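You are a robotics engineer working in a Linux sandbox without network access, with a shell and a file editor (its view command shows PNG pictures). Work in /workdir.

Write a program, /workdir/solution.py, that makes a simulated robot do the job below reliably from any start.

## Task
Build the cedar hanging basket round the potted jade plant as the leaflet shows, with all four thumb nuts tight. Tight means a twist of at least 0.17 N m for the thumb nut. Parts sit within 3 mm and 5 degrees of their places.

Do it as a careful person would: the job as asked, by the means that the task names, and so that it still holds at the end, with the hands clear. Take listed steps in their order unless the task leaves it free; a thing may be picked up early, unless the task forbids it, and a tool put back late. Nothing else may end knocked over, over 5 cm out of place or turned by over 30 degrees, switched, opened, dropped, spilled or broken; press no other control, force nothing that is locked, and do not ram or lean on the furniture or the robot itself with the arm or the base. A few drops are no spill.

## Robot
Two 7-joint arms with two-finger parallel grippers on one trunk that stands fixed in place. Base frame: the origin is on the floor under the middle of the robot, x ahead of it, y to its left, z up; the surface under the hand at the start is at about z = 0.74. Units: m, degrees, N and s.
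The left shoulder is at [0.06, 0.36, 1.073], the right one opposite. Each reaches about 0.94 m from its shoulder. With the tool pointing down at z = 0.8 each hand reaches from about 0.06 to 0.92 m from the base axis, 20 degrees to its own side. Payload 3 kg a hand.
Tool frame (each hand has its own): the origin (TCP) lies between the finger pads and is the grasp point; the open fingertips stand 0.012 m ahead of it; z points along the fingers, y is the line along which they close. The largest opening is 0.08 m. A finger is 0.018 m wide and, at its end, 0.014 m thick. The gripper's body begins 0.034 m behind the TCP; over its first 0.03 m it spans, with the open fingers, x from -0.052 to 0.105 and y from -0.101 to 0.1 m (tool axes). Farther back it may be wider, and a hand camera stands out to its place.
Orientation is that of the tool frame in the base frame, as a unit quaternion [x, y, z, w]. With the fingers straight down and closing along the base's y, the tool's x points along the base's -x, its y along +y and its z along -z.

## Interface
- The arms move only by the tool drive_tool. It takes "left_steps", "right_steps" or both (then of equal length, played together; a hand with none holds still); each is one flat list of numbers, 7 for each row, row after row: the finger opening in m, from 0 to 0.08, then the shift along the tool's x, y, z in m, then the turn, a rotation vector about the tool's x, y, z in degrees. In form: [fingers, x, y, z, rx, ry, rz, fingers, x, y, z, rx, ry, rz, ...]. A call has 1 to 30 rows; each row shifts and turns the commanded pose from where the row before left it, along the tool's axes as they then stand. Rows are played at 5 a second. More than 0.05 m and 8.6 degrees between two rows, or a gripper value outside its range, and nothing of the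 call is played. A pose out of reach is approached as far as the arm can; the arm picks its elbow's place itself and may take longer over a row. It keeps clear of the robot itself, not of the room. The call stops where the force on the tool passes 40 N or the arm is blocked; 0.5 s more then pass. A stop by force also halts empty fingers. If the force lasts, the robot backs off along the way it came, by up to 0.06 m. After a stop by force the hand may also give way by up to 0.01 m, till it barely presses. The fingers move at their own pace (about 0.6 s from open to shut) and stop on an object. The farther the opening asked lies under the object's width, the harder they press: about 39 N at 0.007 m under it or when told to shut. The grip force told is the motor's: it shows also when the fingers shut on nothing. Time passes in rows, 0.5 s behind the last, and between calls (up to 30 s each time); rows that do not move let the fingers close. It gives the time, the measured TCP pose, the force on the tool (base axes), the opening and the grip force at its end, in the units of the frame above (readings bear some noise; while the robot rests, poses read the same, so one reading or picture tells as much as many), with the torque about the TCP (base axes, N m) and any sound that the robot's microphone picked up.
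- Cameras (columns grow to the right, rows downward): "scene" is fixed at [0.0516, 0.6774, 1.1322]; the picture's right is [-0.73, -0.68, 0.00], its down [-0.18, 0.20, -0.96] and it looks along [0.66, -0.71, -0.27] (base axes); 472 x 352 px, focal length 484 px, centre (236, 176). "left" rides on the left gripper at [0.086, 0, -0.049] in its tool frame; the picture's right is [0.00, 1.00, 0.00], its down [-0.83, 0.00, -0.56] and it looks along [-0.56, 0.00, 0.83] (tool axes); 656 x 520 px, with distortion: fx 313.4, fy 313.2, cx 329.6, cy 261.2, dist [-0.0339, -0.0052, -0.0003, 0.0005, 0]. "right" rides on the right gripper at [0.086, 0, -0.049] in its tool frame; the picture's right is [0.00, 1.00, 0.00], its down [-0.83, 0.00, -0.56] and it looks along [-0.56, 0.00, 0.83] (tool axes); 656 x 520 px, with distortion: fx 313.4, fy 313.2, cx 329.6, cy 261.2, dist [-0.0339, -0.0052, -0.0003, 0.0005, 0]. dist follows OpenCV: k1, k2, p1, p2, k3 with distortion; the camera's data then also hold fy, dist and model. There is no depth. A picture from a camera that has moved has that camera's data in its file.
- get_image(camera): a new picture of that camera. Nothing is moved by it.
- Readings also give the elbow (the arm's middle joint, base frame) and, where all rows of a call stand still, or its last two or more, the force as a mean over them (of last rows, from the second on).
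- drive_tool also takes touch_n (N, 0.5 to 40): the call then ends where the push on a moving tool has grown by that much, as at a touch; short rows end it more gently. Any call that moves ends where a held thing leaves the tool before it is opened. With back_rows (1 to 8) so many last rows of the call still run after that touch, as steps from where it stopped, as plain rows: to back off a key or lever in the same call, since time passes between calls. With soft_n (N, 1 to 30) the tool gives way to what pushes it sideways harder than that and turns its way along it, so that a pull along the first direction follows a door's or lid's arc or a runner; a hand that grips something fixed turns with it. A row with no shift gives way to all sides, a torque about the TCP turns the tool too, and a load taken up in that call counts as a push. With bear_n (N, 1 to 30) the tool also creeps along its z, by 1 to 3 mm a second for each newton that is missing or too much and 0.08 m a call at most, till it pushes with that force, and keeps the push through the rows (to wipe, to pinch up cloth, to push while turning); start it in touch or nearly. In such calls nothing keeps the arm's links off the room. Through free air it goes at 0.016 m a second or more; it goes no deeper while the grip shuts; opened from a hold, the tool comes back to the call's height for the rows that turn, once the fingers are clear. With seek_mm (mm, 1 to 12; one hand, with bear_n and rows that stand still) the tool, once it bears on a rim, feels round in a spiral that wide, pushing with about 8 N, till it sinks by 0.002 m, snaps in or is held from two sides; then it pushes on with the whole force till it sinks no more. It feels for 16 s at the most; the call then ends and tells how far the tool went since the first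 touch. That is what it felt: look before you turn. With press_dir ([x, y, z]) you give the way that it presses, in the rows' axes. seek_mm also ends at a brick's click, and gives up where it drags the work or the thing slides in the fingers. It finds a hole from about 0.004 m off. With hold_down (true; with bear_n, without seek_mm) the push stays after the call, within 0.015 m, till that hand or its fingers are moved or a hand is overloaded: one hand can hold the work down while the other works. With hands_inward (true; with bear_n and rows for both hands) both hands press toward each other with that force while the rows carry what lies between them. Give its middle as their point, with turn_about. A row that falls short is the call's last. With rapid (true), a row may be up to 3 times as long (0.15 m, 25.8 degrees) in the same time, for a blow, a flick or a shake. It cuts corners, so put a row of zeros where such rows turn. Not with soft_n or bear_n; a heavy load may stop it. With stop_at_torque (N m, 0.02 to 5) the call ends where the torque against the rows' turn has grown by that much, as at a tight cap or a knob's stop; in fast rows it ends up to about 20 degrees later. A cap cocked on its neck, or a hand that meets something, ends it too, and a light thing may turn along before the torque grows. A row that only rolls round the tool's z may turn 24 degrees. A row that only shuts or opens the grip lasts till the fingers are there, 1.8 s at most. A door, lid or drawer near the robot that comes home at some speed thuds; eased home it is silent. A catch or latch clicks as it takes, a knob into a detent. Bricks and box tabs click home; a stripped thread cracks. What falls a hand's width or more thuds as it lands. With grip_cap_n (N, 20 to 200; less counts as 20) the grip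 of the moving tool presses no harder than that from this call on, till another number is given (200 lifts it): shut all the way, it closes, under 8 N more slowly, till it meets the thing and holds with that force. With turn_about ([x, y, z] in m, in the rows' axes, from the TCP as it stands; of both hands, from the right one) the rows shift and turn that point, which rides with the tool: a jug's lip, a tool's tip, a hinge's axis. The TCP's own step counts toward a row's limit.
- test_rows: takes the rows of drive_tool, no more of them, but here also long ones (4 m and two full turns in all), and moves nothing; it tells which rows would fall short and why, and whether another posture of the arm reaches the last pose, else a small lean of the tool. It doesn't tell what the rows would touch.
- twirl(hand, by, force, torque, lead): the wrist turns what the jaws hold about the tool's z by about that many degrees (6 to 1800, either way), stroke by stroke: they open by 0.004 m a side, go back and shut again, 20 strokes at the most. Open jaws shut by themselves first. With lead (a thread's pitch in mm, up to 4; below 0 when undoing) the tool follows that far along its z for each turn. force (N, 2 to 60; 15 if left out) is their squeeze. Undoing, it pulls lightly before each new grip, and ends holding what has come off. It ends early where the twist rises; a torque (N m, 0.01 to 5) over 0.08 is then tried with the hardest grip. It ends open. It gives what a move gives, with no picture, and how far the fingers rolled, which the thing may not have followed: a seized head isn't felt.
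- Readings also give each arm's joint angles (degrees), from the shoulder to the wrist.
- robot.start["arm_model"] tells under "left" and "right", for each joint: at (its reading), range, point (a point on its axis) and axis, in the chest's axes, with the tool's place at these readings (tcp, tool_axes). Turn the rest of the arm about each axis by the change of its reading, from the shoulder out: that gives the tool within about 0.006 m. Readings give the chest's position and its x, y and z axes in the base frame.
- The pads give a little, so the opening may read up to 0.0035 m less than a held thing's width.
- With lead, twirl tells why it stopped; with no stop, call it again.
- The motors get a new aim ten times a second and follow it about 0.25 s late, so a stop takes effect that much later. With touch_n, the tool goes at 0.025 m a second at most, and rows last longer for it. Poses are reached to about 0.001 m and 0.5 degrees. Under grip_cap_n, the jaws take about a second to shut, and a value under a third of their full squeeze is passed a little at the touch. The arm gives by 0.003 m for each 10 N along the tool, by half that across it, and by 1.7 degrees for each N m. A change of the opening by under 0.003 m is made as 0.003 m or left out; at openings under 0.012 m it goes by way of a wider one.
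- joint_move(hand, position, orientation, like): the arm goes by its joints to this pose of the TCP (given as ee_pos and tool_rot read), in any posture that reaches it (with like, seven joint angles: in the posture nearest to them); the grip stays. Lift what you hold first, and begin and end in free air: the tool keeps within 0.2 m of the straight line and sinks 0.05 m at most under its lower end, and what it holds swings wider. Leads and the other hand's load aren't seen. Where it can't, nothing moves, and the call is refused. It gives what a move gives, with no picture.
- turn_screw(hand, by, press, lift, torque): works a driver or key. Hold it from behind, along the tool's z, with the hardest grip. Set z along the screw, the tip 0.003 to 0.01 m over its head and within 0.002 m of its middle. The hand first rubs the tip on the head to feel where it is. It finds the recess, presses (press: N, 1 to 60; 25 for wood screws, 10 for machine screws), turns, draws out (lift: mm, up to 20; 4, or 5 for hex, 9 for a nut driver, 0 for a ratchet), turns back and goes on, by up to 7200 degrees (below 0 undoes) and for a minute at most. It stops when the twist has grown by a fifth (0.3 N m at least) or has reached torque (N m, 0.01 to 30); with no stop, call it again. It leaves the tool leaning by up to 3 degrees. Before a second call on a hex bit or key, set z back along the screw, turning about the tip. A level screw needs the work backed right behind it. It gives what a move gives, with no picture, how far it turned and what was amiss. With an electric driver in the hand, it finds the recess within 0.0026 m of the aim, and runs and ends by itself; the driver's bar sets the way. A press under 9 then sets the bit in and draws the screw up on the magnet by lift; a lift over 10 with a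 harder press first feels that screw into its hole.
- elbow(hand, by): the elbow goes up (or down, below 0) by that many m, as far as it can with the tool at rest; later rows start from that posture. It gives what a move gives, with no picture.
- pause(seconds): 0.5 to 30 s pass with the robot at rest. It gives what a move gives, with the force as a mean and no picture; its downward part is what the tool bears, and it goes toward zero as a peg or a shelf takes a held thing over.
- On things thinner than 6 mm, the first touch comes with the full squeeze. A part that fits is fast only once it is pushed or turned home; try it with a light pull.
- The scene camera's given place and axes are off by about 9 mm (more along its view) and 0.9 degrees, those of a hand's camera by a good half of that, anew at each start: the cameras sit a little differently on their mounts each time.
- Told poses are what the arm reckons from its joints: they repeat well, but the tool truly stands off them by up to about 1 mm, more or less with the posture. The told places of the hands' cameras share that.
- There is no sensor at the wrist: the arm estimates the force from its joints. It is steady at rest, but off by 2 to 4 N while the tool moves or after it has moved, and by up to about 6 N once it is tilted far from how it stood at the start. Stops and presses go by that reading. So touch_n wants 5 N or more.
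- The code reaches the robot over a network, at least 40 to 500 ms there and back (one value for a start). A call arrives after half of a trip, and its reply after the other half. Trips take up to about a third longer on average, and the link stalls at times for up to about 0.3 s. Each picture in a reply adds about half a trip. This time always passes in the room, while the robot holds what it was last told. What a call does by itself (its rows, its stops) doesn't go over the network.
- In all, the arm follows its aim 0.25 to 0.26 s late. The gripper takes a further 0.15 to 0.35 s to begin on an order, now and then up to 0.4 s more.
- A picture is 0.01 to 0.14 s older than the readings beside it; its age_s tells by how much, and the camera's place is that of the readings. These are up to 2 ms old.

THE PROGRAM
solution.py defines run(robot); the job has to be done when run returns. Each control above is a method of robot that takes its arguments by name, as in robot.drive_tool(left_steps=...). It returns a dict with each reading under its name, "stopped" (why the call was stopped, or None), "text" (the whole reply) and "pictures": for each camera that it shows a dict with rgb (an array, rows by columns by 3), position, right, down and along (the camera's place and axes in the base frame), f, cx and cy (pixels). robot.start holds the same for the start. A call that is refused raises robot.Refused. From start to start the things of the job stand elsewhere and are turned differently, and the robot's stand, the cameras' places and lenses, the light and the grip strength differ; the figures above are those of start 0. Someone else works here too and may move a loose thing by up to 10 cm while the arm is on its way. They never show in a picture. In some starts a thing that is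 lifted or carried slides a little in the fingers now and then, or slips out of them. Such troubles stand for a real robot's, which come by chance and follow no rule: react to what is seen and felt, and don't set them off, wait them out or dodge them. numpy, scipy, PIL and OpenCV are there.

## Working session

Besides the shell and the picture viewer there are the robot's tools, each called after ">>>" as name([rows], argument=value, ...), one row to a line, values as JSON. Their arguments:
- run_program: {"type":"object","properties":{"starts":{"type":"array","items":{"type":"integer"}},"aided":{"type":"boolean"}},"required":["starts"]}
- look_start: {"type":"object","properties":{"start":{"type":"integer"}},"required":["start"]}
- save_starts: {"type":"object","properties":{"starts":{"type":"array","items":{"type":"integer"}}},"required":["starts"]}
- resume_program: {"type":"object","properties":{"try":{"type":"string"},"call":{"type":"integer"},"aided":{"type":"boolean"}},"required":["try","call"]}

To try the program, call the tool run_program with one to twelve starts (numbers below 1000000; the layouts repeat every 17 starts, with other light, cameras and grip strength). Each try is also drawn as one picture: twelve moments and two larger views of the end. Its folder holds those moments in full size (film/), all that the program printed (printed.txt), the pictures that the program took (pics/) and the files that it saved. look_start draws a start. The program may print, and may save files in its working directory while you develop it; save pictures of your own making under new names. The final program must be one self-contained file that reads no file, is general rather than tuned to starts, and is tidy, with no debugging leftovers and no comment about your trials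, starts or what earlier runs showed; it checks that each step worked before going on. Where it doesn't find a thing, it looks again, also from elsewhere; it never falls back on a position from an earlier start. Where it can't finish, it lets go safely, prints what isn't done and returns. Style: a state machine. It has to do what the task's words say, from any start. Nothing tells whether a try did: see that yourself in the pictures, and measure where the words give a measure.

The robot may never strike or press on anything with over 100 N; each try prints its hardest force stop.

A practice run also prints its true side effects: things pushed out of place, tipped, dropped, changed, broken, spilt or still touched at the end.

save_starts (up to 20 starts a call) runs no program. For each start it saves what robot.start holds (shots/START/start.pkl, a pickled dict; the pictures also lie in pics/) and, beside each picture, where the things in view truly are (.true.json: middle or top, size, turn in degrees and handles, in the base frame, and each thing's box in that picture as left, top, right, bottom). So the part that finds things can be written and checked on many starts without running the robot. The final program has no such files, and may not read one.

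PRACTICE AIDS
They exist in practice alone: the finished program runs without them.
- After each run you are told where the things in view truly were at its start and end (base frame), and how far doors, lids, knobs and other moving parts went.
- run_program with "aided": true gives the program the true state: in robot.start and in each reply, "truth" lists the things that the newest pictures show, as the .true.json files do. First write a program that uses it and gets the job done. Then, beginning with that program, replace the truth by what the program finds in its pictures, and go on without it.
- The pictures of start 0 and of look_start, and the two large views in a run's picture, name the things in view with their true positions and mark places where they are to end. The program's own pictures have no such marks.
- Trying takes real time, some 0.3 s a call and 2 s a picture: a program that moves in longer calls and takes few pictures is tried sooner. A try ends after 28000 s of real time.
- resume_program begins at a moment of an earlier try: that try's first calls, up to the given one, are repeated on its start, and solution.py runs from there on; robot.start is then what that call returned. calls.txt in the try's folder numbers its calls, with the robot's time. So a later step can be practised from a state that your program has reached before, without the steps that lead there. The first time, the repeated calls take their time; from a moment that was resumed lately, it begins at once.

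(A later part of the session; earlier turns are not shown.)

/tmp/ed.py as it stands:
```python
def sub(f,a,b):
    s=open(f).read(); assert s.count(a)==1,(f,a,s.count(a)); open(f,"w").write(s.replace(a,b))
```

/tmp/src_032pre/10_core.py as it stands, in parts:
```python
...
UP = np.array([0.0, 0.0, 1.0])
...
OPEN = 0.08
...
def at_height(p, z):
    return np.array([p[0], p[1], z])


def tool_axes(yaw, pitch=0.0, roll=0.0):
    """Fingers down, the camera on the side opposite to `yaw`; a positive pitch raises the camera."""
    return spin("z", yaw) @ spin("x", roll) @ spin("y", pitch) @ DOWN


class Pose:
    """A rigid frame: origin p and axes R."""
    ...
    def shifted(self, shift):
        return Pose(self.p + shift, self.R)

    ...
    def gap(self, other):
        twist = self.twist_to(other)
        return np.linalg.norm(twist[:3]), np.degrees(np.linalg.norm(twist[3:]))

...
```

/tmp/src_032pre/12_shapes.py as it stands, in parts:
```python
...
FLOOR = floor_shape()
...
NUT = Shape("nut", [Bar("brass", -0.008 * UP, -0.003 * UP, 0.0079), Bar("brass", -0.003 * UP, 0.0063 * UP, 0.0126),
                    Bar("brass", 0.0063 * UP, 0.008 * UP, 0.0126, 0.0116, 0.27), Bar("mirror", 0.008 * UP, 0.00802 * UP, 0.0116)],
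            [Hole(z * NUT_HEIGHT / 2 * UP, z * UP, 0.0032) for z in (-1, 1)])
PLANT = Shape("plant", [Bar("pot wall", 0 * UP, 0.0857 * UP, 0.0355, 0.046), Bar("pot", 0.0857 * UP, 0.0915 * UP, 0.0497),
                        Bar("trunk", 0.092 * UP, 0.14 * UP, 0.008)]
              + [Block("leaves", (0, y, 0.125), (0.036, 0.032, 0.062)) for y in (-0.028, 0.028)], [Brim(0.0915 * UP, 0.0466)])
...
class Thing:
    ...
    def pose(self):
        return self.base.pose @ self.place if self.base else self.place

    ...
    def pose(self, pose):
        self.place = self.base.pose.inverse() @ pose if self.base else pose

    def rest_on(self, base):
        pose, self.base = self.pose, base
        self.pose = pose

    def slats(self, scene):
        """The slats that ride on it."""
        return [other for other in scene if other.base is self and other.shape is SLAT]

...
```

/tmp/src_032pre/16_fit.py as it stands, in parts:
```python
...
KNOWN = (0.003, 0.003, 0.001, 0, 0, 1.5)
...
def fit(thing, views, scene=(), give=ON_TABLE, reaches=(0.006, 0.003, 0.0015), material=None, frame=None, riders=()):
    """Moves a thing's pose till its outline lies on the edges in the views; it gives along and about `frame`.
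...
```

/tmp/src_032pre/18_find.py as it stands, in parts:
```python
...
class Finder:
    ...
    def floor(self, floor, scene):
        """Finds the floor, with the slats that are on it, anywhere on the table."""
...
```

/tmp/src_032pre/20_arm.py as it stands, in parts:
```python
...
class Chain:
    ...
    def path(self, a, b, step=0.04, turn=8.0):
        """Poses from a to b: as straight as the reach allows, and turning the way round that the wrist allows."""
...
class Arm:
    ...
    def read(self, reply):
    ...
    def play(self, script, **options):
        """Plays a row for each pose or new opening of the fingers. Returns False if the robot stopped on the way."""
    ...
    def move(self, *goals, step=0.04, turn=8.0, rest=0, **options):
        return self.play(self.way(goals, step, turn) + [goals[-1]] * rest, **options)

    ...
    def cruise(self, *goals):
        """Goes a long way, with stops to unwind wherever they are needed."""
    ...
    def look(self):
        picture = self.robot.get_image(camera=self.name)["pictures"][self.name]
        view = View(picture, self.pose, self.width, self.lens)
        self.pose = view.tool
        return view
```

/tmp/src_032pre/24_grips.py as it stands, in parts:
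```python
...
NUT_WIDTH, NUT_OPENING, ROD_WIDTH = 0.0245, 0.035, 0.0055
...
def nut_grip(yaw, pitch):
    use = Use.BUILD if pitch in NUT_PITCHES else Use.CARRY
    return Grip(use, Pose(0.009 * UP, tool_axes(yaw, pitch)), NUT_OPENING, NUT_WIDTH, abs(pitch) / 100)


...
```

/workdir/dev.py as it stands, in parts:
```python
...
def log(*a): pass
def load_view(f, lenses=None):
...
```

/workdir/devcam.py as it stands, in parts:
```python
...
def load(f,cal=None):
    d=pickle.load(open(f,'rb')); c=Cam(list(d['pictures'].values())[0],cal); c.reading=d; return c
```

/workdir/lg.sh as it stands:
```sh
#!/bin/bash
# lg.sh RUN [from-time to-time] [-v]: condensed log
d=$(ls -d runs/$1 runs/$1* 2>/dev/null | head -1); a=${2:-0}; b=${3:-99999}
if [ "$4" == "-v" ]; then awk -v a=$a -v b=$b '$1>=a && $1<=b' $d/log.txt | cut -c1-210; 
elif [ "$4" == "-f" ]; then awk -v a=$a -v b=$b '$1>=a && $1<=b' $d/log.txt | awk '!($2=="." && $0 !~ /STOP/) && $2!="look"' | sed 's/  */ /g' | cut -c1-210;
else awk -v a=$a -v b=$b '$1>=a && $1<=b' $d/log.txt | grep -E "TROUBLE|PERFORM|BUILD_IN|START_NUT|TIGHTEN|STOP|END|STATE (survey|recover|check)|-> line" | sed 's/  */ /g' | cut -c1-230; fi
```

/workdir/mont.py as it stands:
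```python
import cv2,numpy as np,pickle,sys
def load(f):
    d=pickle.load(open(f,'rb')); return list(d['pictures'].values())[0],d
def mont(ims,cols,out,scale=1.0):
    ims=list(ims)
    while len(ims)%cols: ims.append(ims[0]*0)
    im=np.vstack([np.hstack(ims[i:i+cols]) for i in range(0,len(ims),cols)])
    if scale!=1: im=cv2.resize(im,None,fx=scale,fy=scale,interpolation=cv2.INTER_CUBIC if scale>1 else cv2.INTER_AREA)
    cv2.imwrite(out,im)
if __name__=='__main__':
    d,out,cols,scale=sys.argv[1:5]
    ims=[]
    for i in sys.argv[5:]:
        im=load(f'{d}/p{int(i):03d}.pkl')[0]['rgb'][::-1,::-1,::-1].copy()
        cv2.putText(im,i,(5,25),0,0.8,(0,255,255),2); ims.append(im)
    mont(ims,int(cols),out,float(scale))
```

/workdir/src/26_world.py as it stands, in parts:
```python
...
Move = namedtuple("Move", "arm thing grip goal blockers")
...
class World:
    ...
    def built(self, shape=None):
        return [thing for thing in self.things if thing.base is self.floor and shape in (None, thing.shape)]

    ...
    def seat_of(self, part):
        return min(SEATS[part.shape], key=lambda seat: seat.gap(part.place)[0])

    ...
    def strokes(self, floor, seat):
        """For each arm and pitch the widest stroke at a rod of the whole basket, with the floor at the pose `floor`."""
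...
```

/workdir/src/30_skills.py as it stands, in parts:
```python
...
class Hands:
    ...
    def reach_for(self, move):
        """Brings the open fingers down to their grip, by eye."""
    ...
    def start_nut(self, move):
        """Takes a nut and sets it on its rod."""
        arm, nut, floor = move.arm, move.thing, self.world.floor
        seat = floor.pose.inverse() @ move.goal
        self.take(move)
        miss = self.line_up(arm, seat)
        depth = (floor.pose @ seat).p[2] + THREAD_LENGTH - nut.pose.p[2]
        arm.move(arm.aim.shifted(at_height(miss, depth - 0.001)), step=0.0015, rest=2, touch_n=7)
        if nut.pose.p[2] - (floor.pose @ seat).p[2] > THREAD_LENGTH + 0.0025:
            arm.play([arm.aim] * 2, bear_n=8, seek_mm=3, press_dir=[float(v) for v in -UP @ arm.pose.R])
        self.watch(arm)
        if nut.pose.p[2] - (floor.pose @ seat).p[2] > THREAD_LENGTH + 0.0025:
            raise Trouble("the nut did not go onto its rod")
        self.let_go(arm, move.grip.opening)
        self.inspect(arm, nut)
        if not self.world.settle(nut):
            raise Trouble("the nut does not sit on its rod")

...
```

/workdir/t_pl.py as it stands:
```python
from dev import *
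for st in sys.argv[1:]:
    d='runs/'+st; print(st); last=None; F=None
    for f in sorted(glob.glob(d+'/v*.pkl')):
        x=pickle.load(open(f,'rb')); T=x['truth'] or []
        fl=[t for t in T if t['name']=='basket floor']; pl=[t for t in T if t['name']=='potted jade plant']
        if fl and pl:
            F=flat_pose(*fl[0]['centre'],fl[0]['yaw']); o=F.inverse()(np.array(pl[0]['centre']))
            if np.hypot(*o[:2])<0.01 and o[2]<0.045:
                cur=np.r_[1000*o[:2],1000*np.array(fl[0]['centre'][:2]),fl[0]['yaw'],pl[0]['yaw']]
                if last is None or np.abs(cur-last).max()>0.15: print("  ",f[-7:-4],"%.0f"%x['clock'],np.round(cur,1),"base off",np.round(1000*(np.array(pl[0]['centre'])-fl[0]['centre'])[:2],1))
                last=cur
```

```bash
cd /workdir; cat > t_d5.py <<'E'
from dev import *
for d in sorted(glob.glob("runs/%s*"%sys.argv[1])):
    L=open(d+"/log.txt").read().split("\n"); print(d); mode=None; out=[]; P=None
    for l in L:
        w=l.split()
        if len(w)<2: continue
        if w[1]=="TIGHTEN": out.append("\n  "+l[8:46]); first=True
        if w[1]=="STROKE":
            mode=w[2]
            if first: out.append(mode); first=False
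        if w[1]=="look" and mode:
            mode=None
            v=load_view(d+"/v%03d.pkl"%int(w[2])); W=v.world; p=next(t for t in W if t.shape is PLANT); fl=next(t for t in W if t.shape is FLOOR)
            p.rest_on(fl); s0,c0=fit(fl,[v],W,KNOWN,(0.006,0.003,0.0015),riders=fl.slats(W)); s,c=fit(p,[v],W,(0.003,0.003,0,0,0,0),(0.006,0.003,0.0015))
            o=1000*(p.pose.p-fl.pose.p); out.append("(%.1f,%.1f)"%(*o[:2],))
    print(*out)
E
python3 t_d5.py 032; python3 t_pl.py $(cd runs; ls -d 032*) | awk 'NR%3==1' | head -60; grep -c leant runs/032*/log.txt
```

```text
runs/032_start1004

  TIGHTEN [ 0.6228 -0.2242  0.8491] slow (-0.8,1.0) (-0.7,0.2) (-1.0,0.4) (-0.4,1.9) (-0.3,1.2) (-0.2,0.4) (-0.5,0.6) (-0.2,-0.7) (-0.8,0.4) (0.1,-1.2) (0.1,-0.5) (-0.3,0.1) (0.2,-0.5) (0.0,-0.2) (0.3,-0.5) (0.5,-0.2) 
  TIGHTEN [ 0.6331 -0.0646  0.8486] quick (-0.8,-1.6) (-0.1,-1.0) (-1.5,-2.5) (-0.1,-1.2) (-0.1,-0.6) (-0.4,-1.2) (-0.4,-1.3) (-0.0,-1.2) (0.2,-0.9) (-0.4,-1.4) (-0.1,-1.2) (-0.2,-1.7) (-0.5,-2.2) (0.9,-0.6) (0.5,-1.3) 
  TIGHTEN [ 0.4769 -0.0504  0.8487] slow (4.3,-3.3) (3.9,-3.1) (3.6,-3.1) (3.6,-3.5) (3.5,-3.4) (4.0,-4.0) (3.5,-3.4) (3.4,-3.5) (3.4,-3.5) (3.4,-3.9) (3.1,-3.6) (3.0,-3.8) (3.4,-4.1) 
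  TIGHTEN [ 0.4647 -0.2101  0.8487] quick (0.2,-2.1) (-1.2,-2.5) (-0.8,-2.4) (-0.7,-2.1) (-1.0,-2.6) (-1.1,-2.8) (-0.1,-2.2) (-0.6,-2.2) (-0.2,-2.3) (-0.2,-2.4) (-0.4,-2.4) (0.1,-2.5) (-0.7,-2.5)
runs/032_start1017

  TIGHTEN [ 0.6312 -0.1801  0.8492] slow (0.5,1.3) (-0.6,2.3) (-0.9,2.4) (-0.2,1.9) (-0.5,2.5) (0.5,1.3) (0.4,1.4) (-0.8,2.5) (-0.8,2.7) (-0.4,2.2) (-0.4,2.5) (-0.1,2.2) (0.7,1.6) (0.3,2.3) (-0.4,2.9) (0.5,2.2) (-0.1,2.4) (-0.3,2.8) (-0.1,2.5) (-0.0,2.3) 
  TIGHTEN [ 0.6305 -0.0181  0.8483] quick (-1.6,-0.9) (-0.6,0.5) (-0.2,0.8) (-0.8,-0.3) (-0.9,-0.1) (-1.0,0.1) (-0.1,0.7) (-1.1,-0.3) (-0.9,-0.3) (-0.7,-0.1) (-0.6,0.5) (-0.9,-0.4) (-0.8,0.3) (-0.7,0.4) (-0.9,-0.0) 
  TIGHTEN [ 0.4725 -0.017   0.8487] slow (3.0,-1.6) (3.0,-1.7) (2.8,-1.4) (2.7,-1.8) (2.7,-1.6) (2.9,-2.1) (2.9,-2.6) (2.7,-2.8) (3.0,-3.3) (2.9,-3.9) (3.1,-4.3) (2.9,-4.0) (3.1,-4.5) (2.8,-4.1) (3.0,-4.6) 
  TIGHTEN [ 0.4613 -0.1743  0.8488] quick (3.6,0.9) (3.8,1.1) (3.9,1.1) (4.3,2.1) (4.4,2.1) (4.4,1.8) (4.3,1.5) (4.3,1.6) (4.2,1.7) (4.1,1.1) (4.1,1.4) (4.7,2.1) (4.3,1.5) (4.3,1.7) (4.0,1.3) (4.4,2.2)
runs/032_start1019

  TIGHTEN [ 0.6238 -0.1436  0.8487] quick (-1.7,2.6) (-2.3,3.5) (-0.9,2.4) (-0.4,2.2) (-1.6,3.1) (-1.3,2.8) (-1.2,2.5) (-0.9,2.4) (-0.8,2.1) (-1.9,3.2) (-0.8,2.5) (-1.0,2.3) (-1.5,2.5) (0.1,1.4) (-2.1,3.4) (-1.2,2.8) (-1.4,2.7) (-0.3,1.7) 
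  TIGHTEN [0.6372 0.0157 0.8486] slow (-1.7,-0.1) (-2.6,-1.1) (-2.0,-0.1) (-1.5,0.1) (-0.9,0.4) (-1.7,0.4) (-1.4,0.6) (-2.8,-0.7) (-1.5,0.4) (-1.2,0.6) (-1.9,-0.3) (-2.0,-0.4) (-2.7,-1.0) (-2.1,0.0) (-2.4,0.1) (-2.2,0.2) (-2.3,0.2) (-2.1,0.6) (-1.3,1.3) 
  TIGHTEN [0.4781 0.0325 0.849 ] quick (2.2,-0.9) (1.9,-0.9) (-0.6,1.5) (2.1,-1.2) (1.2,-0.6) (0.5,0.2) (3.4,-2.8) (0.7,-0.3) (1.2,-1.1) (2.2,-2.0) (0.6,-0.8) (-0.2,0.3) (0.4,-1.5) 
  TIGHTEN [ 0.4569 -0.1249  0.8483] slow (0.4,-1.0) (1.3,-0.7) (1.4,-0.5) (0.7,-1.0) (1.0,-0.8) (0.7,-1.0) (1.1,-0.9) (3.4,0.9) (1.0,-1.0) (1.1,-0.9) (1.3,-0.9) (1.3,-0.9) (0.8,-1.2) (0.9,-1.1)
runs/032_start36

  TIGHTEN [ 0.6491 -0.2201  0.8485] quick (-2.1,1.7) (-2.3,2.0) (-1.1,0.7) (-1.2,0.5) (-1.4,0.6) (-2.3,1.6) (-2.2,1.4) (-2.1,1.4) (-2.0,1.2) (-1.6,0.9) (-1.6,0.9) (-1.4,0.9) (-1.8,1.3) (-1.5,0.7) (-1.3,1.1) (-0.7,-0.3) (-1.1,0.2) 
  TIGHTEN [ 0.6478 -0.0596  0.8481] slow (-0.5,-2.1) (-0.5,-1.7) (-0.5,-1.8) (-1.6,-3.0) (-1.4,-2.3) (-1.4,-2.4) (-1.7,-2.3) (-1.0,-1.8) (-1.3,-2.1) (-2.0,-2.2) (-1.4,-2.2) (-1.5,-2.1) (-1.2,-1.9) (-1.4,-1.9) (-1.9,-2.8) 
  TIGHTEN [ 0.488  -0.0569  0.8474] quick (1.8,-4.7) (2.2,-5.2) (2.4,-5.4) (1.7,-5.0) (2.2,-5.5) (2.2,-5.6) (2.4,-5.9) (2.0,-5.4) (1.9,-5.5) (2.0,-5.5) (2.4,-5.9) (1.7,-5.1) (2.6,-5.9) (2.3,-5.7) 
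  TIGHTEN [ 0.4845 -0.2115  0.8489] slow (-0.0,-2.5) (0.5,-2.2) (0.3,-2.3) (0.4,-2.4) (0.2,-2.7) (0.0,-2.7) (0.3,-2.8) (0.2,-2.5) (3.2,0.2) (-0.3,-2.8) (0.2,-2.8) (0.3,-2.6) (0.4,-2.5)
032_start1004
   136 714 [   0.    0.  549. -139.  -95.  -94.] base off [0. 0.]
   140 770 [  -0.1    1.   549.  -139.   -95.   -94. ] base off [1. 0.]
   145 841 [   1.     0.1  549.  -138.   -95.   -94. ] base off [ 0. -1.]
   148 883 [  -0.1    1.   549.  -138.   -95.   -93. ] base off [1. 0.]
   157 938 [  -0.1    1.   547.  -138.   -94.   -93. ] base off [1. 0.]
   167 1040 [  -0.1    1.   548.  -137.   -94.   -93. ] base off [1. 0.]
   172 1116 [  -0.1    2.   547.  -137.   -94.   -93. ] base off [2. 0.]
   175 1164 [  -0.2    2.   546.  -138.   -95.   -94. ] base off [2. 0.]
   188 1259 [   0.9    1.1  551.  -136.   -94.   -93. ] base off [ 1. -1.]
   194 1359 [   0.9    1.1  550.  -137.   -94.   -93. ] base off [ 1. -1.]
   197 1409 [   1.9    1.2  550.  -136.   -95.   -93. ] base off [ 1. -2.]
   210 1487 [   0.9    1.1  550.  -137.   -95.   -93. ] base off [ 1. -1.]
   215 1575 [   2.     0.2  551.  -138.   -95.   -94. ] base off [ 0. -2.]
   218 1624 [   1.9    1.2  551.  -137.   -95.   -94. ] base off [ 1. -2.]
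   099 554 [  0.   1. 550. -99. -90.  91.] base off [1. 0.]
   145 812 [  -1.    0.  551. -100.  -90.   91.] base off [0. 1.]
   154 934 [  -2.    0.  551. -100.  -90.   91.] base off [0. 2.]
   189 1235 [ -2.   0. 550. -99. -90.  91.] base off [0. 2.]
   192 1283 [ -2.   0. 550. -98. -90.  91.] base off [0. 2.]
   195 1333 [ -2.   0. 550. -98. -90.  90.] base off [0. 2.]
   206 1446 [  -1.    -0.1  549.  -100.   -93.    87. ] base off [0. 1.]
   229 1586 [  -2.     0.9  547.  -101.   -92.    87. ] base off [1. 2.]
   234 1669 [  -0.1    1.   547.  -101.   -93.    88. ] base off [1. 0.]
   237 1718 [   0.9    1.1  547.  -101.   -93.    89. ] base off [ 1. -1.]
   241 1782 [   1.9    1.1  547.  -101.   -93.    89. ] base off [ 1. -2.]
   254 1890 [  0.9   2.1 546.  -99.  -94.   88. ] base off [ 2. -1.]
   258 1959 [  0.9   1.1 546.  -99.  -94.   89. ] base off [ 1. -1.]
   262 2029 [  0.9   1.1 546.  -99.  -94.   89. ] base off [ 1. -1.]
   268 2119 [  0.9   2.1 547.  -98.  -94.   88. ] base off [ 2. -1.]
   140 752 [  0.   0. 550. -57. -94. -93.] base off [0. 0.]
   145 821 [ -1.   -0.1 550.  -57.  -94.  -93. ] base off [0. 1.]
   150 889 [ -1.9  -1.1 551.  -58.  -94.  -93. ] base off [-1.  2.]
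   153 929 [ -2.   -0.1 550.  -57.  -94.  -93. ] base off [0. 2.]
   168 1024 [ -2.   -0.1 550.  -58.  -94.  -93. ] base off [0. 2.]
   171 1064 [ -2.   -0.1 550.  -57.  -94.  -93. ] base off [0. 2.]
   175 1120 [ -2.   -0.2 550.  -58.  -95.  -93. ] base off [0. 2.]
   180 1187 [ -1.   -0.1 550.  -56.  -95.  -93. ] base off [0. 1.]
   184 1242 [ -1.9  -1.2 550.  -56.  -95.  -93. ] base off [-1.  2.]
   187 1273 [ -2.   -0.2 548.  -56.  -96.  -95. ] base off [0. 2.]
   200 1334 [ -0.9  -1.1 548.  -55.  -97.  -95. ] base off [-1.  1.]
   205 1423 [ -0.9  -1.1 548.  -55.  -97.  -95. ] base off [-1.  1.]
   208 1477 [ -0.9  -1.1 547.  -56.  -97.  -95. ] base off [-1.  1.]
   224 1608 [  2.    0.2 547.  -56.  -97.  -95. ] base off [ 0. -2.]
   227 1658 [  1.    0.1 547.  -56.  -98.  -95. ] base off [ 0. -1.]
   232 1743 [  0.9   1.1 547.  -56.  -97.  -95. ] base off [ 1. -1.]
   083 455 [   0.    0.  569. -140.  -90.  -89.] base off [0. 0.]
   111 610 [   1.    1.  568. -139.  -90.  -90.] base off [ 1. -1.]
   117 697 [   1.    0.  568. -140.  -90.  -90.] base off [ 0. -1.]
   121 754 [   1.    1.  568. -140.  -90.  -90.] base off [ 1. -1.]
   126 823 [   1.    0.  568. -138.  -90.  -91.] base off [ 0. -1.]
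   139 902 [   2.    0.  568. -137.  -90.  -90.] base off [ 0. -2.]
   143 962 [   1.   -1.  568. -137.  -90.  -91.] base off [-1. -1.]
   148 1037 [   2.   -1.  568. -137.  -90.  -91.] base off [-1. -2.]
   152 1092 [   1.   -1.  567. -138.  -91.  -92.] base off [-1. -1.]
   167 1185 [   2.   -1.  567. -138.  -91.  -92.] base off [-1. -2.]
   171 1251 [   2.     0.1  566.  -138.   -92.   -93. ] base off [ 0. -2.]
   174 1301 [   2.     0.1  566.  -139.   -92.   -93. ] base off [ 0. -2.]
   177 1345 [   2.     0.1  566.  -139.   -92.   -93. ] base off [ 0. -2.]
   190 1452 [   1.9    1.1  571.  -137.   -94.   -95. ] base off [ 1. -2.]
runs/032_start1004/log.txt:0
runs/032_start1017/log.txt:0
runs/032_start1019/log.txt:0
runs/032_start36/log.txt:0
```

```bash
cd /workdir; for r in runs/032*; do echo $r; grep -E "TROUBLE|END" $r/log.txt | cut -c1-260; awk '$2=="." {if ($0 ~ /q \[/) {s=$0; sub(/.*q \[/,"",s); sub(/\].*/,"",s); split(s,q," "); a=q[3]<0?-q[3]:q[3]; if (a>m) m=a; b=q[5]<0?-q[5]:q[5]; if (b>n) n=b}} END {print "max q3",m,"max q5",n}' $r/log.txt; grep -c joint_move $r/calls.txt; done
```

```text
runs/032_start1004
   93.8 TROUBLE the slat is not where it should be | site:2422 perform:2089 take:2048 reach_for:2023 recognise:1992
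 1722.3 END cpu 54
max q3 49 max q5 63
61
runs/032_start1017
  620.7 TROUBLE the right hand was stopped: stopped in row 14 (right hand): the held thing left the tool; the commanded pose is now the measured one | nuts:2449 start_nut:2233 line_up:2131 travel:1978 follow_route:1966 cruise:1196 arrive:1169
 1043.9 TROUBLE the nut lies otherwise than was thought | nuts:2449 start_nut:2232 take:2048 reach_for:2025
 1449.8 TROUBLE the left hand fell short | nuts:2449 start_nut:2241 let_go:2063 go:1165 arrive:1172
 2156.4 END cpu 61
max q3 49 max q5 90
95
runs/032_start1019
  572.0 TROUBLE the right hand was stopped: stopped in row 7 (right hand): the held thing left the tool; the commanded pose is now the measured one | hanger:2440 build:2430 build_in:2181 <genexpr>:2181 enter:2154 line_up:2131 travel:1978 follow_route:1966 crui
 1873.0 END cpu 60
max q3 51 max q5 51
77
runs/032_start36
 1666.8 END cpu 42
max q3 44 max q5 84
59
```

```bash
cd /workdir; ./lg.sh 032_start1017 1400 1800 -v | grep -v "fit\|STROKE\|look" | sed 's/  */ /g' | cut -c1-175 | head -90
```

```text
 1401.4 . 710 l [ 0.6304 -0.0176 0.8519] yaw -84.5 tilt 25.8 F [-0.5 0.8 0.6] Tz -0.11 w 0.0241 g21 q [ 21 36 12 106 33 27 -82] el 0.03 
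 1403.4 . 711 l [ 0.6305 -0.0181 0.8519] yaw -96.8 tilt 25.7 F [ 0.6 -0.7 0.2] Tz 0.09 w 0.0244 g21 q [ 18 37 14 103 29 34 -91] el 0.03 STOP stopped in row 6 (left hand): the 
 1405.1 . 712 l [ 0.6303 -0.018 0.8718] yaw -96.8 tilt 25.7 F [ 0.7 -0.5 -0.5] Tz -0.27 w 0.0353 g0 q [ 18 35 13 103 28 36 -90] el 0.03 
 1406.7 . 713 l [ 0.6301 -0.018 0.9121] yaw -96.8 tilt 25.7 F [ 0.4 -0.2 0.3] Tz -0.38 w 0.0353 g0 q [ 18 31 13 104 27 39 -88] el 0.03 
 1407.7 . 715 l [ 0.6301 -0.018 0.912 ] yaw -96.8 tilt 25.7 F [0.4 0. 0.2] Tz -0.37 w 0.0353 g0 q [ 18 31 13 104 27 39 -88] el 0.03 
 1408.5 . 716 r [ 0.5397 -0.5002 1.1388] yaw 0.2 tilt 0.3 F [-0.2 -2.2 -0.7] Tz -0.25 w 0.0354 g0 q [ -7 -11 -8 121 -2 70 -15] el -0.01 
 1408.5 STATE nuts call 716
 1408.5 START_NUT left BUILD nut [0.4619 0.0593 0.7479] yaw -0 -> [ 0.471 -0.0184 0.8429] yaw 35 open 0.035
 1409.7 . 717 l [ 0.6301 -0.0182 0.9119] yaw -96.9 tilt 25.8 F [-0.1 -0.4 0.6] Tz -0.06 w 0.0353 g0 q [ 28 30 2 103 35 42 -93] el 0.00 
 1412.1 . 718 l [0.4614 0.0593 0.8165] yaw -79.9 tilt 13.9 F [-0.1 0.5 -0.9] Tz -0.12 w 0.0353 g0 q [ 37 19 3 140 40 13 -79] el 0.00 
 1416.4 . 720 l [0.4625 0.0591 0.7568] yaw -79.9 tilt 13.9 F [-0.2 0.6 0.7] Tz -0.06 w 0.0353 g0 q [ 32 30 9 136 48 6 -88] el 0.02 
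 1417.9 . 722 l [0.4625 0.0591 0.7567] yaw -79.9 tilt 13.9 F [0. 0.7 0.5] Tz -0.06 w 0.0245 g20 q [ 32 30 9 136 48 6 -88] el 0.02 
 1420.1 . 723 l [0.4625 0.0591 0.777 ] yaw -79.9 tilt 13.9 F [-0.6 1.4 -0.6] Tz -0.14 w 0.0245 g21 q [ 34 26 7 137 46 8 -86] el 0.02 
 1420.1 LINE_UP 
 1422.4 . 725 l [0.4718 0.0505 0.8435] yaw -59.5 tilt 14.2 F [ 0. 0.6 -0.1] Tz -0.10 w 0.0245 g21 q [ 49 17 -8 141 36 11 -52] el -0.02 
 1424.0 . 726 l [0.4786 0.045 0.8783] yaw -45.3 tilt 14.7 F [-0.9 1.4 -0.8] Tz -0.18 w 0.0245 g21 q [ 60 13 -20 141 25 13 -28] el -0.03 
 1426.7 . 728 l [ 0.4715 -0.0199 0.8685] yaw -45.1 tilt 13.6 F [-0.6 -0.6 -1.3] Tz 0.04 w 0.0245 g21 q [ 66 19 -21 134 24 16 -20] el -0.04 
 1426.7 -> line_up [-0.14 -0.13 0. ]
 1429.0 . 730 l [ 0.471 -0.0201 0.8625] yaw -45.1 tilt 13.4 F [-0.7 -0.7 -1.3] Tz -0.04 w 0.0245 g21 q [ 65 20 -20 134 24 16 -21] el -0.04 STOP stopped in row 7 (left hand): t
 1446.3 . 731 l [ 0.4753 -0.0172 0.8526] yaw -45.2 tilt 13.3 F [-2.1 1.2 5.2] Tz -0.18 w 0.0245 g21 q [ 61 21 -16 133 24 15 -21] el -0.04 {'the left tool went since the first 
 1448.3 . 733 l [ 0.4754 -0.018 0.8711] yaw -45.1 tilt 13.3 F [ 0.7 0.5 -1.2] Tz -0.23 w 0.0356 g0 q [ 63 18 -18 134 21 17 -19] el -0.04 
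 1449.8 . 734 l [ 0.475 -0.0179 0.9099] yaw -45.1 tilt 13.3 F [ 0.9 -0.1 0.3] Tz -0.17 w 0.0356 g0 q [ 65 13 -22 134 15 21 -14] el -0.03 
 1449.8 TROUBLE the left hand fell short | nuts:2449 start_nut:2241 let_go:2063 go:1165 arrive:1172
 1449.8 STATE recover call 734
 1451.6 . 735 l [ 0.4753 -0.0175 0.9305] yaw -45.1 tilt 13.4 F [ 0.3 0.2 -0.2] Tz -0.23 w 0.0435 g0 q [ 66 10 -23 134 12 24 -12] el -0.02 
 1453.1 . 736 l [ 0.4754 -0.0182 0.9704] yaw -45.1 tilt 13.3 F [-0.4 0.1 -0.1] Tz -0.12 w 0.0435 g0 q [ 67 6 -24 133 7 29 -8] el -0.01 
 1453.1 STATE survey call 736
 1454.5 . 737 l [ 0.4754 -0.0187 0.9708] yaw -45.2 tilt 13.4 F [ 0. -0.7 0.2] Tz -0.10 w 0.0435 g0 q [ 49 5 -6 133 3 29 -6] el -0.00 
 1457.2 . 738 l [0.5043 0.1924 1.1342] yaw 0.2 tilt 25.3 F [0.1 0. 0.1] Tz -0.04 w 0.0799 g0 q [ 35 1 -18 106 8 98 17] el -0.00 
 1458.7 . 740 l [0.5043 0.1924 1.1342] yaw 0.2 tilt 25.3 F [0.1 0. 0.2] Tz -0.05 w 0.0799 g0 q [ 35 1 -18 106 8 98 17] el -0.00 
 1459.9 . 741 l [0.5043 0.1924 1.1342] yaw 0.2 tilt 25.3 F [0.1 0.1 0.1] Tz -0.06 w 0.0799 g0 q [ 35 1 -18 106 8 98 17] el -0.00 
 1461.2 . 742 l [0.5043 0.1924 1.1342] yaw 0.2 tilt 25.3 F [0.1 0. 0.1] Tz -0.07 w 0.0799 g0 q [ 35 1 -18 106 8 98 17] el -0.00 
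 1462.4 . 743 l [0.5043 0.1924 1.1342] yaw 0.2 tilt 25.3 F [0.2 0.1 0.2] Tz -0.05 w 0.0799 g0 q [ 35 1 -18 106 8 98 17] el -0.00 
 1464.8 . 744 l [0.6444 0.1818 1.1445] yaw -0.0 tilt 10.0 F [-0.6 0.8 -0.1] Tz -0.01 w 0.0799 g0 q [ 31 16 -18 85 8 89 13] el -0.02 
 1466.2 . 746 l [0.6446 0.1823 1.1446] yaw -0.0 tilt 10.0 F [-0.2 0.3 -0.7] Tz 0.03 w 0.0799 g0 q [16 16 0 85 3 89 16] el -0.00 
 1469.1 . 747 l [0.6042 0.1319 1.1145] yaw 54.9 tilt 0.3 F [ 0.1 -0.1 0.1] Tz -0.14 w 0.0799 g0 q [ 24 6 -1 105 0 69 78] el -0.00 
 1472.2 . 749 l [0.6044 0.1309 1.1146] yaw -0.1 tilt 5.2 F [ 0.4 0.7 -2.3] Tz -0.02 w 0.0799 g0 q [ 22 3 1 109 -3 63 24] el 0.00 
 1475.3 . 751 l [0.6041 0.1313 1.1147] yaw -69.6 tilt 0.3 F [-0.9 0.7 -0.7] Tz -0.12 w 0.0799 g0 q [ 19 6 4 105 0 69 -47] el 0.00 
 1478.2 . 753 l [0.6241 0.1312 1.1147] yaw -130.3 tilt 10.2 F [ 0. 0. -0.1] Tz -0.15 w 0.0799 g0 q [ 18 8 7 103 -12 67 -101] el 0.00 
 1481.3 . 755 l [0.7042 0.133 1.1144] yaw 175.0 tilt 0.3 F [-0.2 -0.5 -0.4] Tz -0.15 w 0.0799 g0 q [ 10 24 12 80 -5 76 -163] el 0.02 
 1482.7 . 757 l [0.7043 0.1327 1.1144] yaw 175.0 tilt 0.3 F [-0.5 -0.3 -1.1] Tz -0.22 w 0.0799 g0 q [ 18 24 2 80 -1 76 -165] el 0.00 
 1485.0 . 758 l [0.7635 0.1517 1.1645] yaw -179.9 tilt 25.1 F [-1.1 1.4 -2.3] Tz -0.19 w 0.0799 g0 q [ 19 18 -1 88 -9 50 -158] el -0.00 
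 1489.6 . 760 l [0.6286 0.3643 1.1497] yaw -70.5 tilt 9.8 F [ 0.2 0.6 -1.2] Tz -0.05 w 0.0799 g0 q [ 17 4 -15 102 -8 78 -66] el -0.00 
 1490.9 . 761 l [0.6288 0.364 1.1497] yaw -70.5 tilt 9.9 F [ 0. 0.4 -1.4] Tz -0.15 w 0.0799 g0 q [ 2 4 1 102 -9 78 -66] el 0.00 
 1493.9 . 762 l [0.539 0.5 1.1397] yaw 0.0 tilt 0.3 F [ 1.4 0.1 -0.6] Tz 0.00 w 0.0799 g0 q [ -8 -11 -8 120 -1 70 -15] el 0.01 
 1497.2 . 763 r [ 0.524 -0.288 1.1344] yaw -0.0 tilt 25.0 F [-1.3 -2.4 0.1] Tz -0.22 w 0.0799 g0 q [ 3 0 4 106 3 98 7] el 0.00 
 1499.7 . 765 r [ 0.6443 -0.3891 1.1646] yaw -0.1 tilt 10.2 F [ 0.1 -0.7 -0.5] Tz -0.13 w 0.0799 g0 q [-2 11 0 88 0 90 -3] el 0.00 
 1502.8 . 767 r [ 0.6844 -0.4881 1.164 ] yaw 50.2 tilt 9.9 F [-2.3 1.3 -0.1] Tz -0.06 w 0.0799 g0 q [ -9 18 0 80 -9 87 -58] el -0.00 
 1507.3 . 769 r [ 0.7453 -0.2182 1.1653] yaw -55.0 tilt 10.3 F [ 0.3 -2.4 -1.1] Tz -0.10 w 0.0799 g0 q [11 34 -3 55 11 95 64] el 0.00 
 1510.2 . 771 r [ 0.6048 -0.0487 1.1135] yaw -55.2 tilt 0.3 F [ 0.9 -1.1 -0.3] Tz -0.28 w 0.0799 g0 q [29 12 1 96 0 71 85] el -0.00 
 1513.3 . 773 r [ 0.6049 -0.0476 1.115 ] yaw -0.1 tilt 5.2 F [ 0.9 -1.9 0. ] Tz -0.11 w 0.0799 g0 q [ 26 10 5 100 -4 65 32] el -0.00 
 1516.8 . 775 r [ 0.6039 -0.0084 1.1142] yaw 70.3 tilt 0.3 F [-0.6 -1. -0.5] Tz -0.16 w 0.0799 g0 q [ 22 17 13 90 -3 73 -35] el -0.01 
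 1518.0 . 777 r [ 0.6037 -0.0076 1.1137] yaw 70.3 tilt 0.3 F [-0.7 -3. 0. ] Tz -0.05 w 0.0799 g0 q [ 30 16 3 90 0 73 -37] el -0.00 
 1521.2 . 778 r [ 0.6242 -0.0089 1.1148] yaw 129.8 tilt 10.0 F [-0.1 -0.2 0.2] Tz -0.16 w 0.0799 g0 q [ 28 19 8 87 -13 74 -91] el -0.01 
 1524.6 . 780 r [ 0.7046 -0.0084 1.1142] yaw -175.0 tilt 0.2 F [-1.5 0.5 1. ] Tz -0.14 w 0.0799 g0 q [ 20 38 14 58 -8 85 -153] el -0.02 
 1525.8 . 782 r [ 0.7041 -0.0079 1.1139] yaw -175.0 tilt 0.2 F [-1.4 -1.7 0.7] Tz -0.26 w 0.0799 g0 q [ 28 37 2 58 -1 85 -156] el -0.00 
 1529.0 . 783 r [ 0.7641 -0.2884 1.1654] yaw 170.3 tilt 25.0 F [-2.2 0.6 3. ] Tz -0.32 w 0.0799 g0 q [ 13 13 -6 95 -7 48 -160] el 0.01 
 1529.0 floor [ 0.5483 -0.1005 0.7397] -93 0 
 1529.0 plant [ 0.5492 -0.0999 0.7517] 89 0 built
 1529.0 hanger [ 0.5479 -0.1007 0.8317] 87 0 built
 1529.0 slat [ 0.4691 -0.0979 0.7817] 88 0 built
 1529.0 slat [ 0.5516 -0.0208 0.8017] 178 0 built
 1529.0 slat [ 0.5448 -0.1812 0.8017] -3 0 built
 1529.0 slat [ 0.4686 -0.0974 0.8217] 87 0 built
 1529.0 slat [ 0.6283 -0.1056 0.8217] 87 0 built
 1529.0 slat [ 0.6288 -0.1043 0.7817] 87 0 built
 1529.0 nut [ 0.6245 -0.1841 0.8427] -93 0 built
 1529.0 nut [ 0.6319 -0.0243 0.8427] -93 0 built
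 1529.0 nut [ 0.3909 -0.0002 0.7479] 0 0 
 1529.0 nut [ 0.4725 -0.017 0.8487] 35 0 built
 1529.0 STATE upright call 784
 1529.0 STATE site call 784
 1529.0 STATE slats call 784
 1529.0 STATE plant call 784
 1529.0 STATE hanger call 784
 1529.0 STATE nuts call 784
 1529.0 TIGHTEN [ 0.4725 -0.017 0.8487]
 1535.4 . 785 r [ 0.5812 -0.4612 1.1447] yaw 30.8 tilt 4.6 F [0. 1.3 0.8] Tz -0.18 w 0.0799 g0 q [ 10 -4 -20 111 -4 76 -39] el -0.01 
 1536.8 . 786 r [ 0.5812 -0.461 1.1439] yaw 30.8 tilt 4.6 F [-1.6 0. 1.4] Tz -0.18 w 0.0799 g0 q [ -5 -3 -5 111 -4 76 -40] el -0.00 
 1538.8 . 787 r [ 0.5398 -0.5002 1.1407] yaw 0.0 tilt 0.3 F [ 1. -0.4 -0.4] Tz -0.18 w 0.0799 g0 q [ -9 -11 -7 120 -1 71 -15] el -0.01 
 1541.6 . 788 l [0.504 0.2246 1.0205] yaw -25.5 tilt 7.3 F [-0.5 0.1 -0.8] Tz -0.08 w 0.0351 g0 q [ 8 -14 8 144 5 43 -12] el -0.01 
 1544.1 . 789 l [ 0.4727 -0.0172 0.9174] yaw -47.6 tilt 13.9 F [ 0.2 -0.9 -1.4] Tz -0.10 w 0.0351 g0 q [ 22 11 20 135 -7 21 -1] el 0.02 
 1548.3 . 791 l [ 0.4727 -0.0169 0.8585] yaw -47.4 tilt 14.2 F [-0.2 -0.4 0. ] Tz -0.05 w 0.0351 g0 q [ 25 20 15 135 -12 12 3] el 0.03 
 1552.0 . 793 l [ 0.4724 -0.0175 0.8515] yaw 2.0 tilt 14.1 F [0.9 0.6 0.6] Tz 0.10 w 0.0244 g21 q [ 53 20 -10 132 -20 20 64] el -0.02 
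 1555.5 . 795 l [ 0.4724 -0.0174 0.8513] yaw -97.9 tilt 13.9 F [-2.4 2.7 0. ] Tz 0.07 w 0.0244 g22 q [ -2 27 41 130 -13 22 -52] el 0.10 
 1560.3 . 796 l [ 0.4723 -0.0178 0.8515] yaw 2.1 tilt 14.0 F [ 0.4 1. -1. ] Tz -0.20 w 0.0246 g20 q [ 54 20 -11 131 -19 20 64] el -0.02 
 1564.5 . 797 l [ 0.4721 -0.0175 0.8514] yaw -97.8 tilt 14.0 F [-3.3 -1. 2.1] Tz -0.17 w 0.0245 g21 q [ -2 27 41 131 -13 22 -52] el 0.10 
 1569.1 . 798 l [ 0.4726 -0.0175 0.8515] yaw 2.2 tilt 13.9 F [-0.7 1.8 -0.7] Tz 0.04 w 0.0242 g21 q [ 54 20 -11 132 -19 20 63] el -0.02 
 1572.6 . 800 l [ 0.4721 -0.0177 0.8512] yaw -98.1 tilt 14.0 F [-0.6 1. 0.3] Tz -0.14 w 0.0241 g21 q [ -2 27 40 131 -13 22 -52] el 0.10 
 1577.6 . 801 l [ 0.4726 -0.0175 0.8515] yaw 2.1 tilt 14.0 F [-0.3 2.2 -0.9] Tz -0.09 w 0.0244 g21 q [ 54 20 -11 131 -19 20 64] el -0.02 
```

```bash
cd /workdir; sed -n '/^def plant_/,/^def /p;/^PLANT/,/^$/p' src/12_shapes.py | head -60; cat src/22_room.py; python3 - <<'E'
import pickle,glob
for d in sorted(glob.glob('runs/032*')):
    s=[]
    for f in sorted(glob.glob(d+'/v*.pkl'))[100:]:
        T=pickle.load(open(f,'rb'))['truth'] or []
        s+=[t['tilt'] for t in T if t['name']=='potted jade plant']
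    print(d,sorted(set(s)))
print([t for t in T if 'jade' in t['name']])
E
```

```text
PLANT = Shape("plant", [Bar("pot wall", 0 * UP, 0.0857 * UP, 0.0355, 0.046), Bar("pot", 0.0857 * UP, 0.0915 * UP, 0.0497),
                        Bar("trunk", 0.092 * UP, 0.14 * UP, 0.008)]
              + [Block("leaves", (0, y, 0.125), (0.036, 0.032, 0.062)) for y in (-0.028, 0.028)], [Brim(0.0915 * UP, 0.0466)])
RAILS = [flat_pose(side * ROD_OFFSET, 0, RAIL_TOP - SLAT_SIDE / 2, 90) for side in (-1, 1)]
KIT = {FLOOR: 1, SLAT: 6, PLANT: 1, HANGER: 1, NUT: 4}
NUT_TILTS = (67, 90)                  # a nut on its side lies at one of these



# ---------------------------------------------------------------- room for the hand

class Hull:
    """Boxes (low and high corner), or the upright cylinders in them, that want a margin of free room."""

    def __init__(self, boxes, margin, rounded=False):
        low, high = np.moveaxis(np.array(boxes, float), 1, 0)
        self.middles, self.halves, self.rounded = (low + high) / 2, (high - low) / 2 + margin, rounded
        self.corners = (self.middles + self.halves * (2 * np.array(list(np.ndindex(2, 2, 2)))[:, None] - 1)).reshape(-1, 3)
        self.middle = (self.corners.min(0) + self.corners.max(0)) / 2
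        self.radius = np.linalg.norm(self.corners - self.middle, axis=1).max()

    def gaps(self, points):
        offsets = np.abs(np.ascontiguousarray(points.T)[:, None] - self.middles.T[..., None])
        if self.rounded:
            offsets[:2] = np.sqrt(offsets[0] ** 2 + offsets[1] ** 2)
        return (offsets - self.halves.T[..., None]).max(0).min(0)


# In the tool's frame: the gripper's body, the box and the camera on it, and the last two links.
PALM = Hull([((-0.021, -0.102, -0.075), (0.021, 0.102, -0.034)), ((-0.033, -0.102, -0.105), (0.033, 0.102, -0.075)),
             ((-0.053, -0.018, -0.079), (-0.02, 0.018, -0.045)), ((0.02, -0.012, -0.105), (0.05, 0.012, -0.083)),
             ((0.05, -0.012, -0.095), (0.075, 0.012, -0.07)), ((0.071, -0.016, -0.09), (0.113, 0.016, -0.059)),
             ((0.08, -0.016, -0.06), (0.103, 0.016, -0.05))], 0.003)
FLANGE = Hull([((-0.044, -0.044, -0.265), (0.044, 0.044, -0.105)), ((-0.088, -0.088, -0.155), (0.088, 0.088, -0.113)),
               ((-0.056, -0.056, -0.265), (0.056, 0.056, -0.155))], 0.005, rounded=True)
# In the wrist's frame: x toward the elbow, z along the wrist's hinge toward the robot's middle.
WRIST = Hull([((-r, -r, -0.045), (r, r, z)) for r, z in ((0.053, 0.1), (0.046, 0.115), (0.036, 0.125), (0.022, 0.131))], 0.01, rounded=True)
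FOREARM = Hull([((0.02, -0.05, 0.03), (0.12, 0.05, 0.11)), ((0.02, -0.035, 0.11), (0.12, 0.035, 0.13)),
                ((0.12, -0.055, -0.055), (0.22, 0.055, 0.1)),
                ((0.22, -0.06, -0.06), (0.39, 0.06, 0.06))], 0.01)


@lru_cache(64)
def fingers(opening):
    return Hull(finger_boxes(opening), 0.001)


def hand_hulls(tool, opening):
    """The frames and hulls of a hand at a tool pose."""
    return [(tool, fingers(opening)), (tool, PALM), (tool, FLANGE)]


def link_hulls(arm, tool):
    wrist = arm.chain.posture(tool).wrist
    return [(wrist, WRIST), (wrist, FOREARM)]


def arm_hulls(arm, tool, opening):
    return hand_hulls(tool, opening) + link_hulls(arm, tool)


def approach_hulls(arm, tool, opening):
    """The arm at a tool pose, and the hand on its way down there."""
    return arm_hulls(arm, tool, opening) + [hull for z in (0.02, 0.05) for hull in hand_hulls(tool.raised(z), opening)]


def thing_hull(shape, pose, margin=0.0):
    """A thing's box, with a margin at its sides."""
    return [(pose, Hull([(shape.low - (margin, margin, -0.004), shape.high + (margin, margin, 0))], 0.0))]


class Room:
    """The points of some things and of the fixed surroundings, above a table."""
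    SIGHT = 0.03

    def __init__(self, things, fixed, level):
        clouds = [thing.cloud for thing in things] + [fixed]
        self.things, self.level = things, level
        self.points = np.vstack(clouds)
        self.columns, self.squares = self.points.T.copy(), (self.points ** 2).sum(1)
        self.owners = np.repeat(np.arange(len(clouds)), [len(cloud) for cloud in clouds])

    def gaps(self, hulls):
        """The gap from the hulls to each thing, then to the fixed surroundings, then to the table."""
        gaps = np.full(len(self.things) + 2, self.SIGHT)
        for frame, hull in hulls:
            middle = frame(hull.middle)
            near = np.flatnonzero(self.squares - 2 * middle @ self.columns < (hull.radius + self.SIGHT) ** 2 - middle @ middle)
            if len(near):
                np.minimum.at(gaps, self.owners[near], hull.gaps((self.points[near] - frame.p) @ frame.R))
            gaps[-1] = min(gaps[-1], frame(hull.corners)[:, 2].min() - self.level)
        return gaps

    def clear(self, hulls, margin=0.0):
        gaps = self.gaps(hulls)
        return gaps[:-1].min() > margin and gaps[-1] > 0

    def in_the_way(self, hulls, margin=0.0):
        """The loose things that the hulls meet; None if they meet what can't be moved."""
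        gaps = self.gaps(hulls)
        met = [thing for thing, gap in zip(self.things, gaps) if gap <= margin]
        return met if gaps[-2] > margin and gaps[-1] > 0 and all(thing.loose for thing in met) else None
runs/032_start1004 [0, 1]
runs/032_start1017 [0]
runs/032_start1019 [0]
runs/032_start36 [0]
[{'name': 'potted jade plant', 'centre': [0.571, -0.139, 0.83], 'size': [0.1, 0.1, 0.156], 'yaw': -95.0, 'tilt': 0, 'foot_top_z': [0.752, 0.908]}]
```

```bash
cd /workdir; python3 - <<'E'
import sys; sys.path.insert(0,'/tmp')
from ed import sub
sub('src/30_skills.py', """press_dir=[float(v) for v in -UP @ arm.pose.R])
""", """press_dir=[float(v) for v in -UP @ arm.pose.R])
            arm.aim = arm.pose
""")
E
sed -n '/^ *731 /p;/^ *730 /p' runs/032_start1017/calls.txt | cut -c1-400;  grep "1446.3" runs/032_start1017/log.txt | cut -c150-700
cat > src/x_e6.py <<'E'


def EXPERIMENT(job, state):
    world, hands = job.world, job.hands
    left, right = job.arms
    nut = [n for n in world.built(NUT) if n not in world.tight][0]; seat = world.seat_of(nut)
    stroke = max(world.strokes(world.floor.pose, seat), key=lambda s: min(s.width, 100) + s.pitch - s.arm.pose.gap(nut.pose)[0])
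    arm = stroke.arm; log(arm.name, stroke[1:])
    hands.reach_for(Move(arm, nut, nut_grip(stroke.middle - nut.pose.yaw, stroke.pitch), nut.pose, []))
    axis = at_height(nut.pose.p, world.level + seat.p[2])
    tool = lambda yaw: nut_grip(yaw, stroke.pitch).pose.shifted(axis)
    right.opening = OPEN
    right.cruise(Pose([0.62, -0.29, 1.09], tool_axes(105, 3)))
    def shot(tag): log("SHOT", tag); right.look()
    shot("start"); shot("start")
    def one(tag, high, low, pace=8.0, cap=200, phases=False):
        if phases:
            arm.play([NUT_OPENING]); shot(tag + " open")
            arm.play(arm.chain.path(arm.aim, tool(high)) + [tool(high)]); shot(tag + " back")
            arm.play([0.0], grip_cap_n=cap); shot(tag + " shut")
        else:
            arm.play([NUT_OPENING] + arm.chain.path(arm.aim, tool(high)) + [tool(high), 0.0], grip_cap_n=cap)
        arm.move(tool(low), turn=pace, rest=1); shot(tag + " turned")
    for i in range(4): one("full", stroke.high, stroke.low, phases=True)
    for i in range(4): one("narrow", stroke.middle + 30, stroke.middle - 30)
    for i in range(4): one("full", stroke.high, stroke.low)
    for i in range(4): one("slowturn", stroke.high, stroke.low, pace=4.0)
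    for i in range(4): one("cap", stroke.high, stroke.low, cap=20)
    arm.play([NUT_OPENING], grip_cap_n=200)
E
./res.sh 032_start1017 784 src/x_e6.py
```

```text
730 1429.0 s drive_tool
731 1446.3 s drive_tool
{'the left tool went since the first touch': [0.0043, 0.0022, -0.0049]} 




/workdir/runs/032_start1017/s0784.pkl
```

>>> resume_program(try="032_start1017", call=784, aided=true)

```text
start 1017: the program ran to its end; ended at 1725 s after 92 calls; force stops 0; side effects: none; picture: runs/033_start1017/film.png
truly, at the start (base frame, m): basket floor middle [0.737, -0.086, 0.793], turned -88.0 degrees; cedar slat middle [0.42, 0.218, 0.75], turned -137.0 degrees; cedar slat middle [0.598, 0.002, 0.75], turned 91.0 degrees; cedar slat middle [0.681, 0.156, 0.75], turned -88.0 degrees; cedar slat middle [0.726, 0.22, 0.75], turned -89.0 degrees; cedar slat middle [0.779, 0.144, 0.75], turned -95.0 degrees; cedar slat middle [0.848, 0.142, 0.75], turned -87.0 degrees; potted jade plant middle [0.491, -0.201, 0.818], turned 76.0 degrees; basket hanger middle [0.768, -0.384, 0.862], turned -128.0 degrees; thumb nut middle [0.538, -0.062, 0.748], turned -152.0 degrees; thumb nut middle [0.502, -0.003, 0.748], turned 31.0 degrees; thumb nut middle [0.461, 0.059, 0.748], turned -81.0 degrees; thumb nut middle [0.454, 0.003, 0.748], turned 167.0 degrees; young elephant ear middle [0.59, 0.511, 0.872], turned 0.0 degrees
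truly, at the end (base frame, m): basket floor middle [0.548, -0.1, 0.793], turned -93.0 degrees; cedar slat middle [0.628, -0.103, 0.782], turned -92.0 degrees; cedar slat middle [0.468, -0.096, 0.782], turned 87.0 degrees; cedar slat middle [0.551, -0.02, 0.802], turned -3.0 degrees; cedar slat middle [0.545, -0.18, 0.802], turned 178.0 degrees; cedar slat middle [0.469, -0.096, 0.822], turned -93.0 degrees; cedar slat middle [0.628, -0.103, 0.822], turned -93.0 degrees; potted jade plant middle [0.548, -0.1, 0.83], turned 88.0 degrees; basket hanger middle [0.548, -0.101, 0.954], turned -93.0 degrees; thumb nut middle [0.624, -0.184, 0.843], turned 134.0 degrees; thumb nut middle [0.631, -0.024, 0.843], turned 103.0 degrees; thumb nut middle [0.472, -0.017, 0.844], turned -94.0 degrees; thumb nut middle [0.39, 0.0, 0.748], turned 166.0 degrees
```

```bash
cd /workdir; grep -n "SHOT\|look\|Stroke\|left (" runs/033_start1017/log.txt | head -12; python3 dev.py 033_start1017 2 1 3 6 7 8
```

```text
3:    0.0 left (-14, np.float64(-97.66024645315116), np.float64(2.33975354684884))
9: 1542.8   look 1 left
13: 1546.9   look 2 left
17: 1551.0 SHOT start
18: 1551.0   look 3 right
19: 1551.0 SHOT start
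20: 1551.0   look 4 right
22: 1552.0 SHOT full open
23: 1552.0   look 5 right
25: 1554.3 SHOT full back
26: 1554.3   look 6 right
28: 1556.0 SHOT full shut
```

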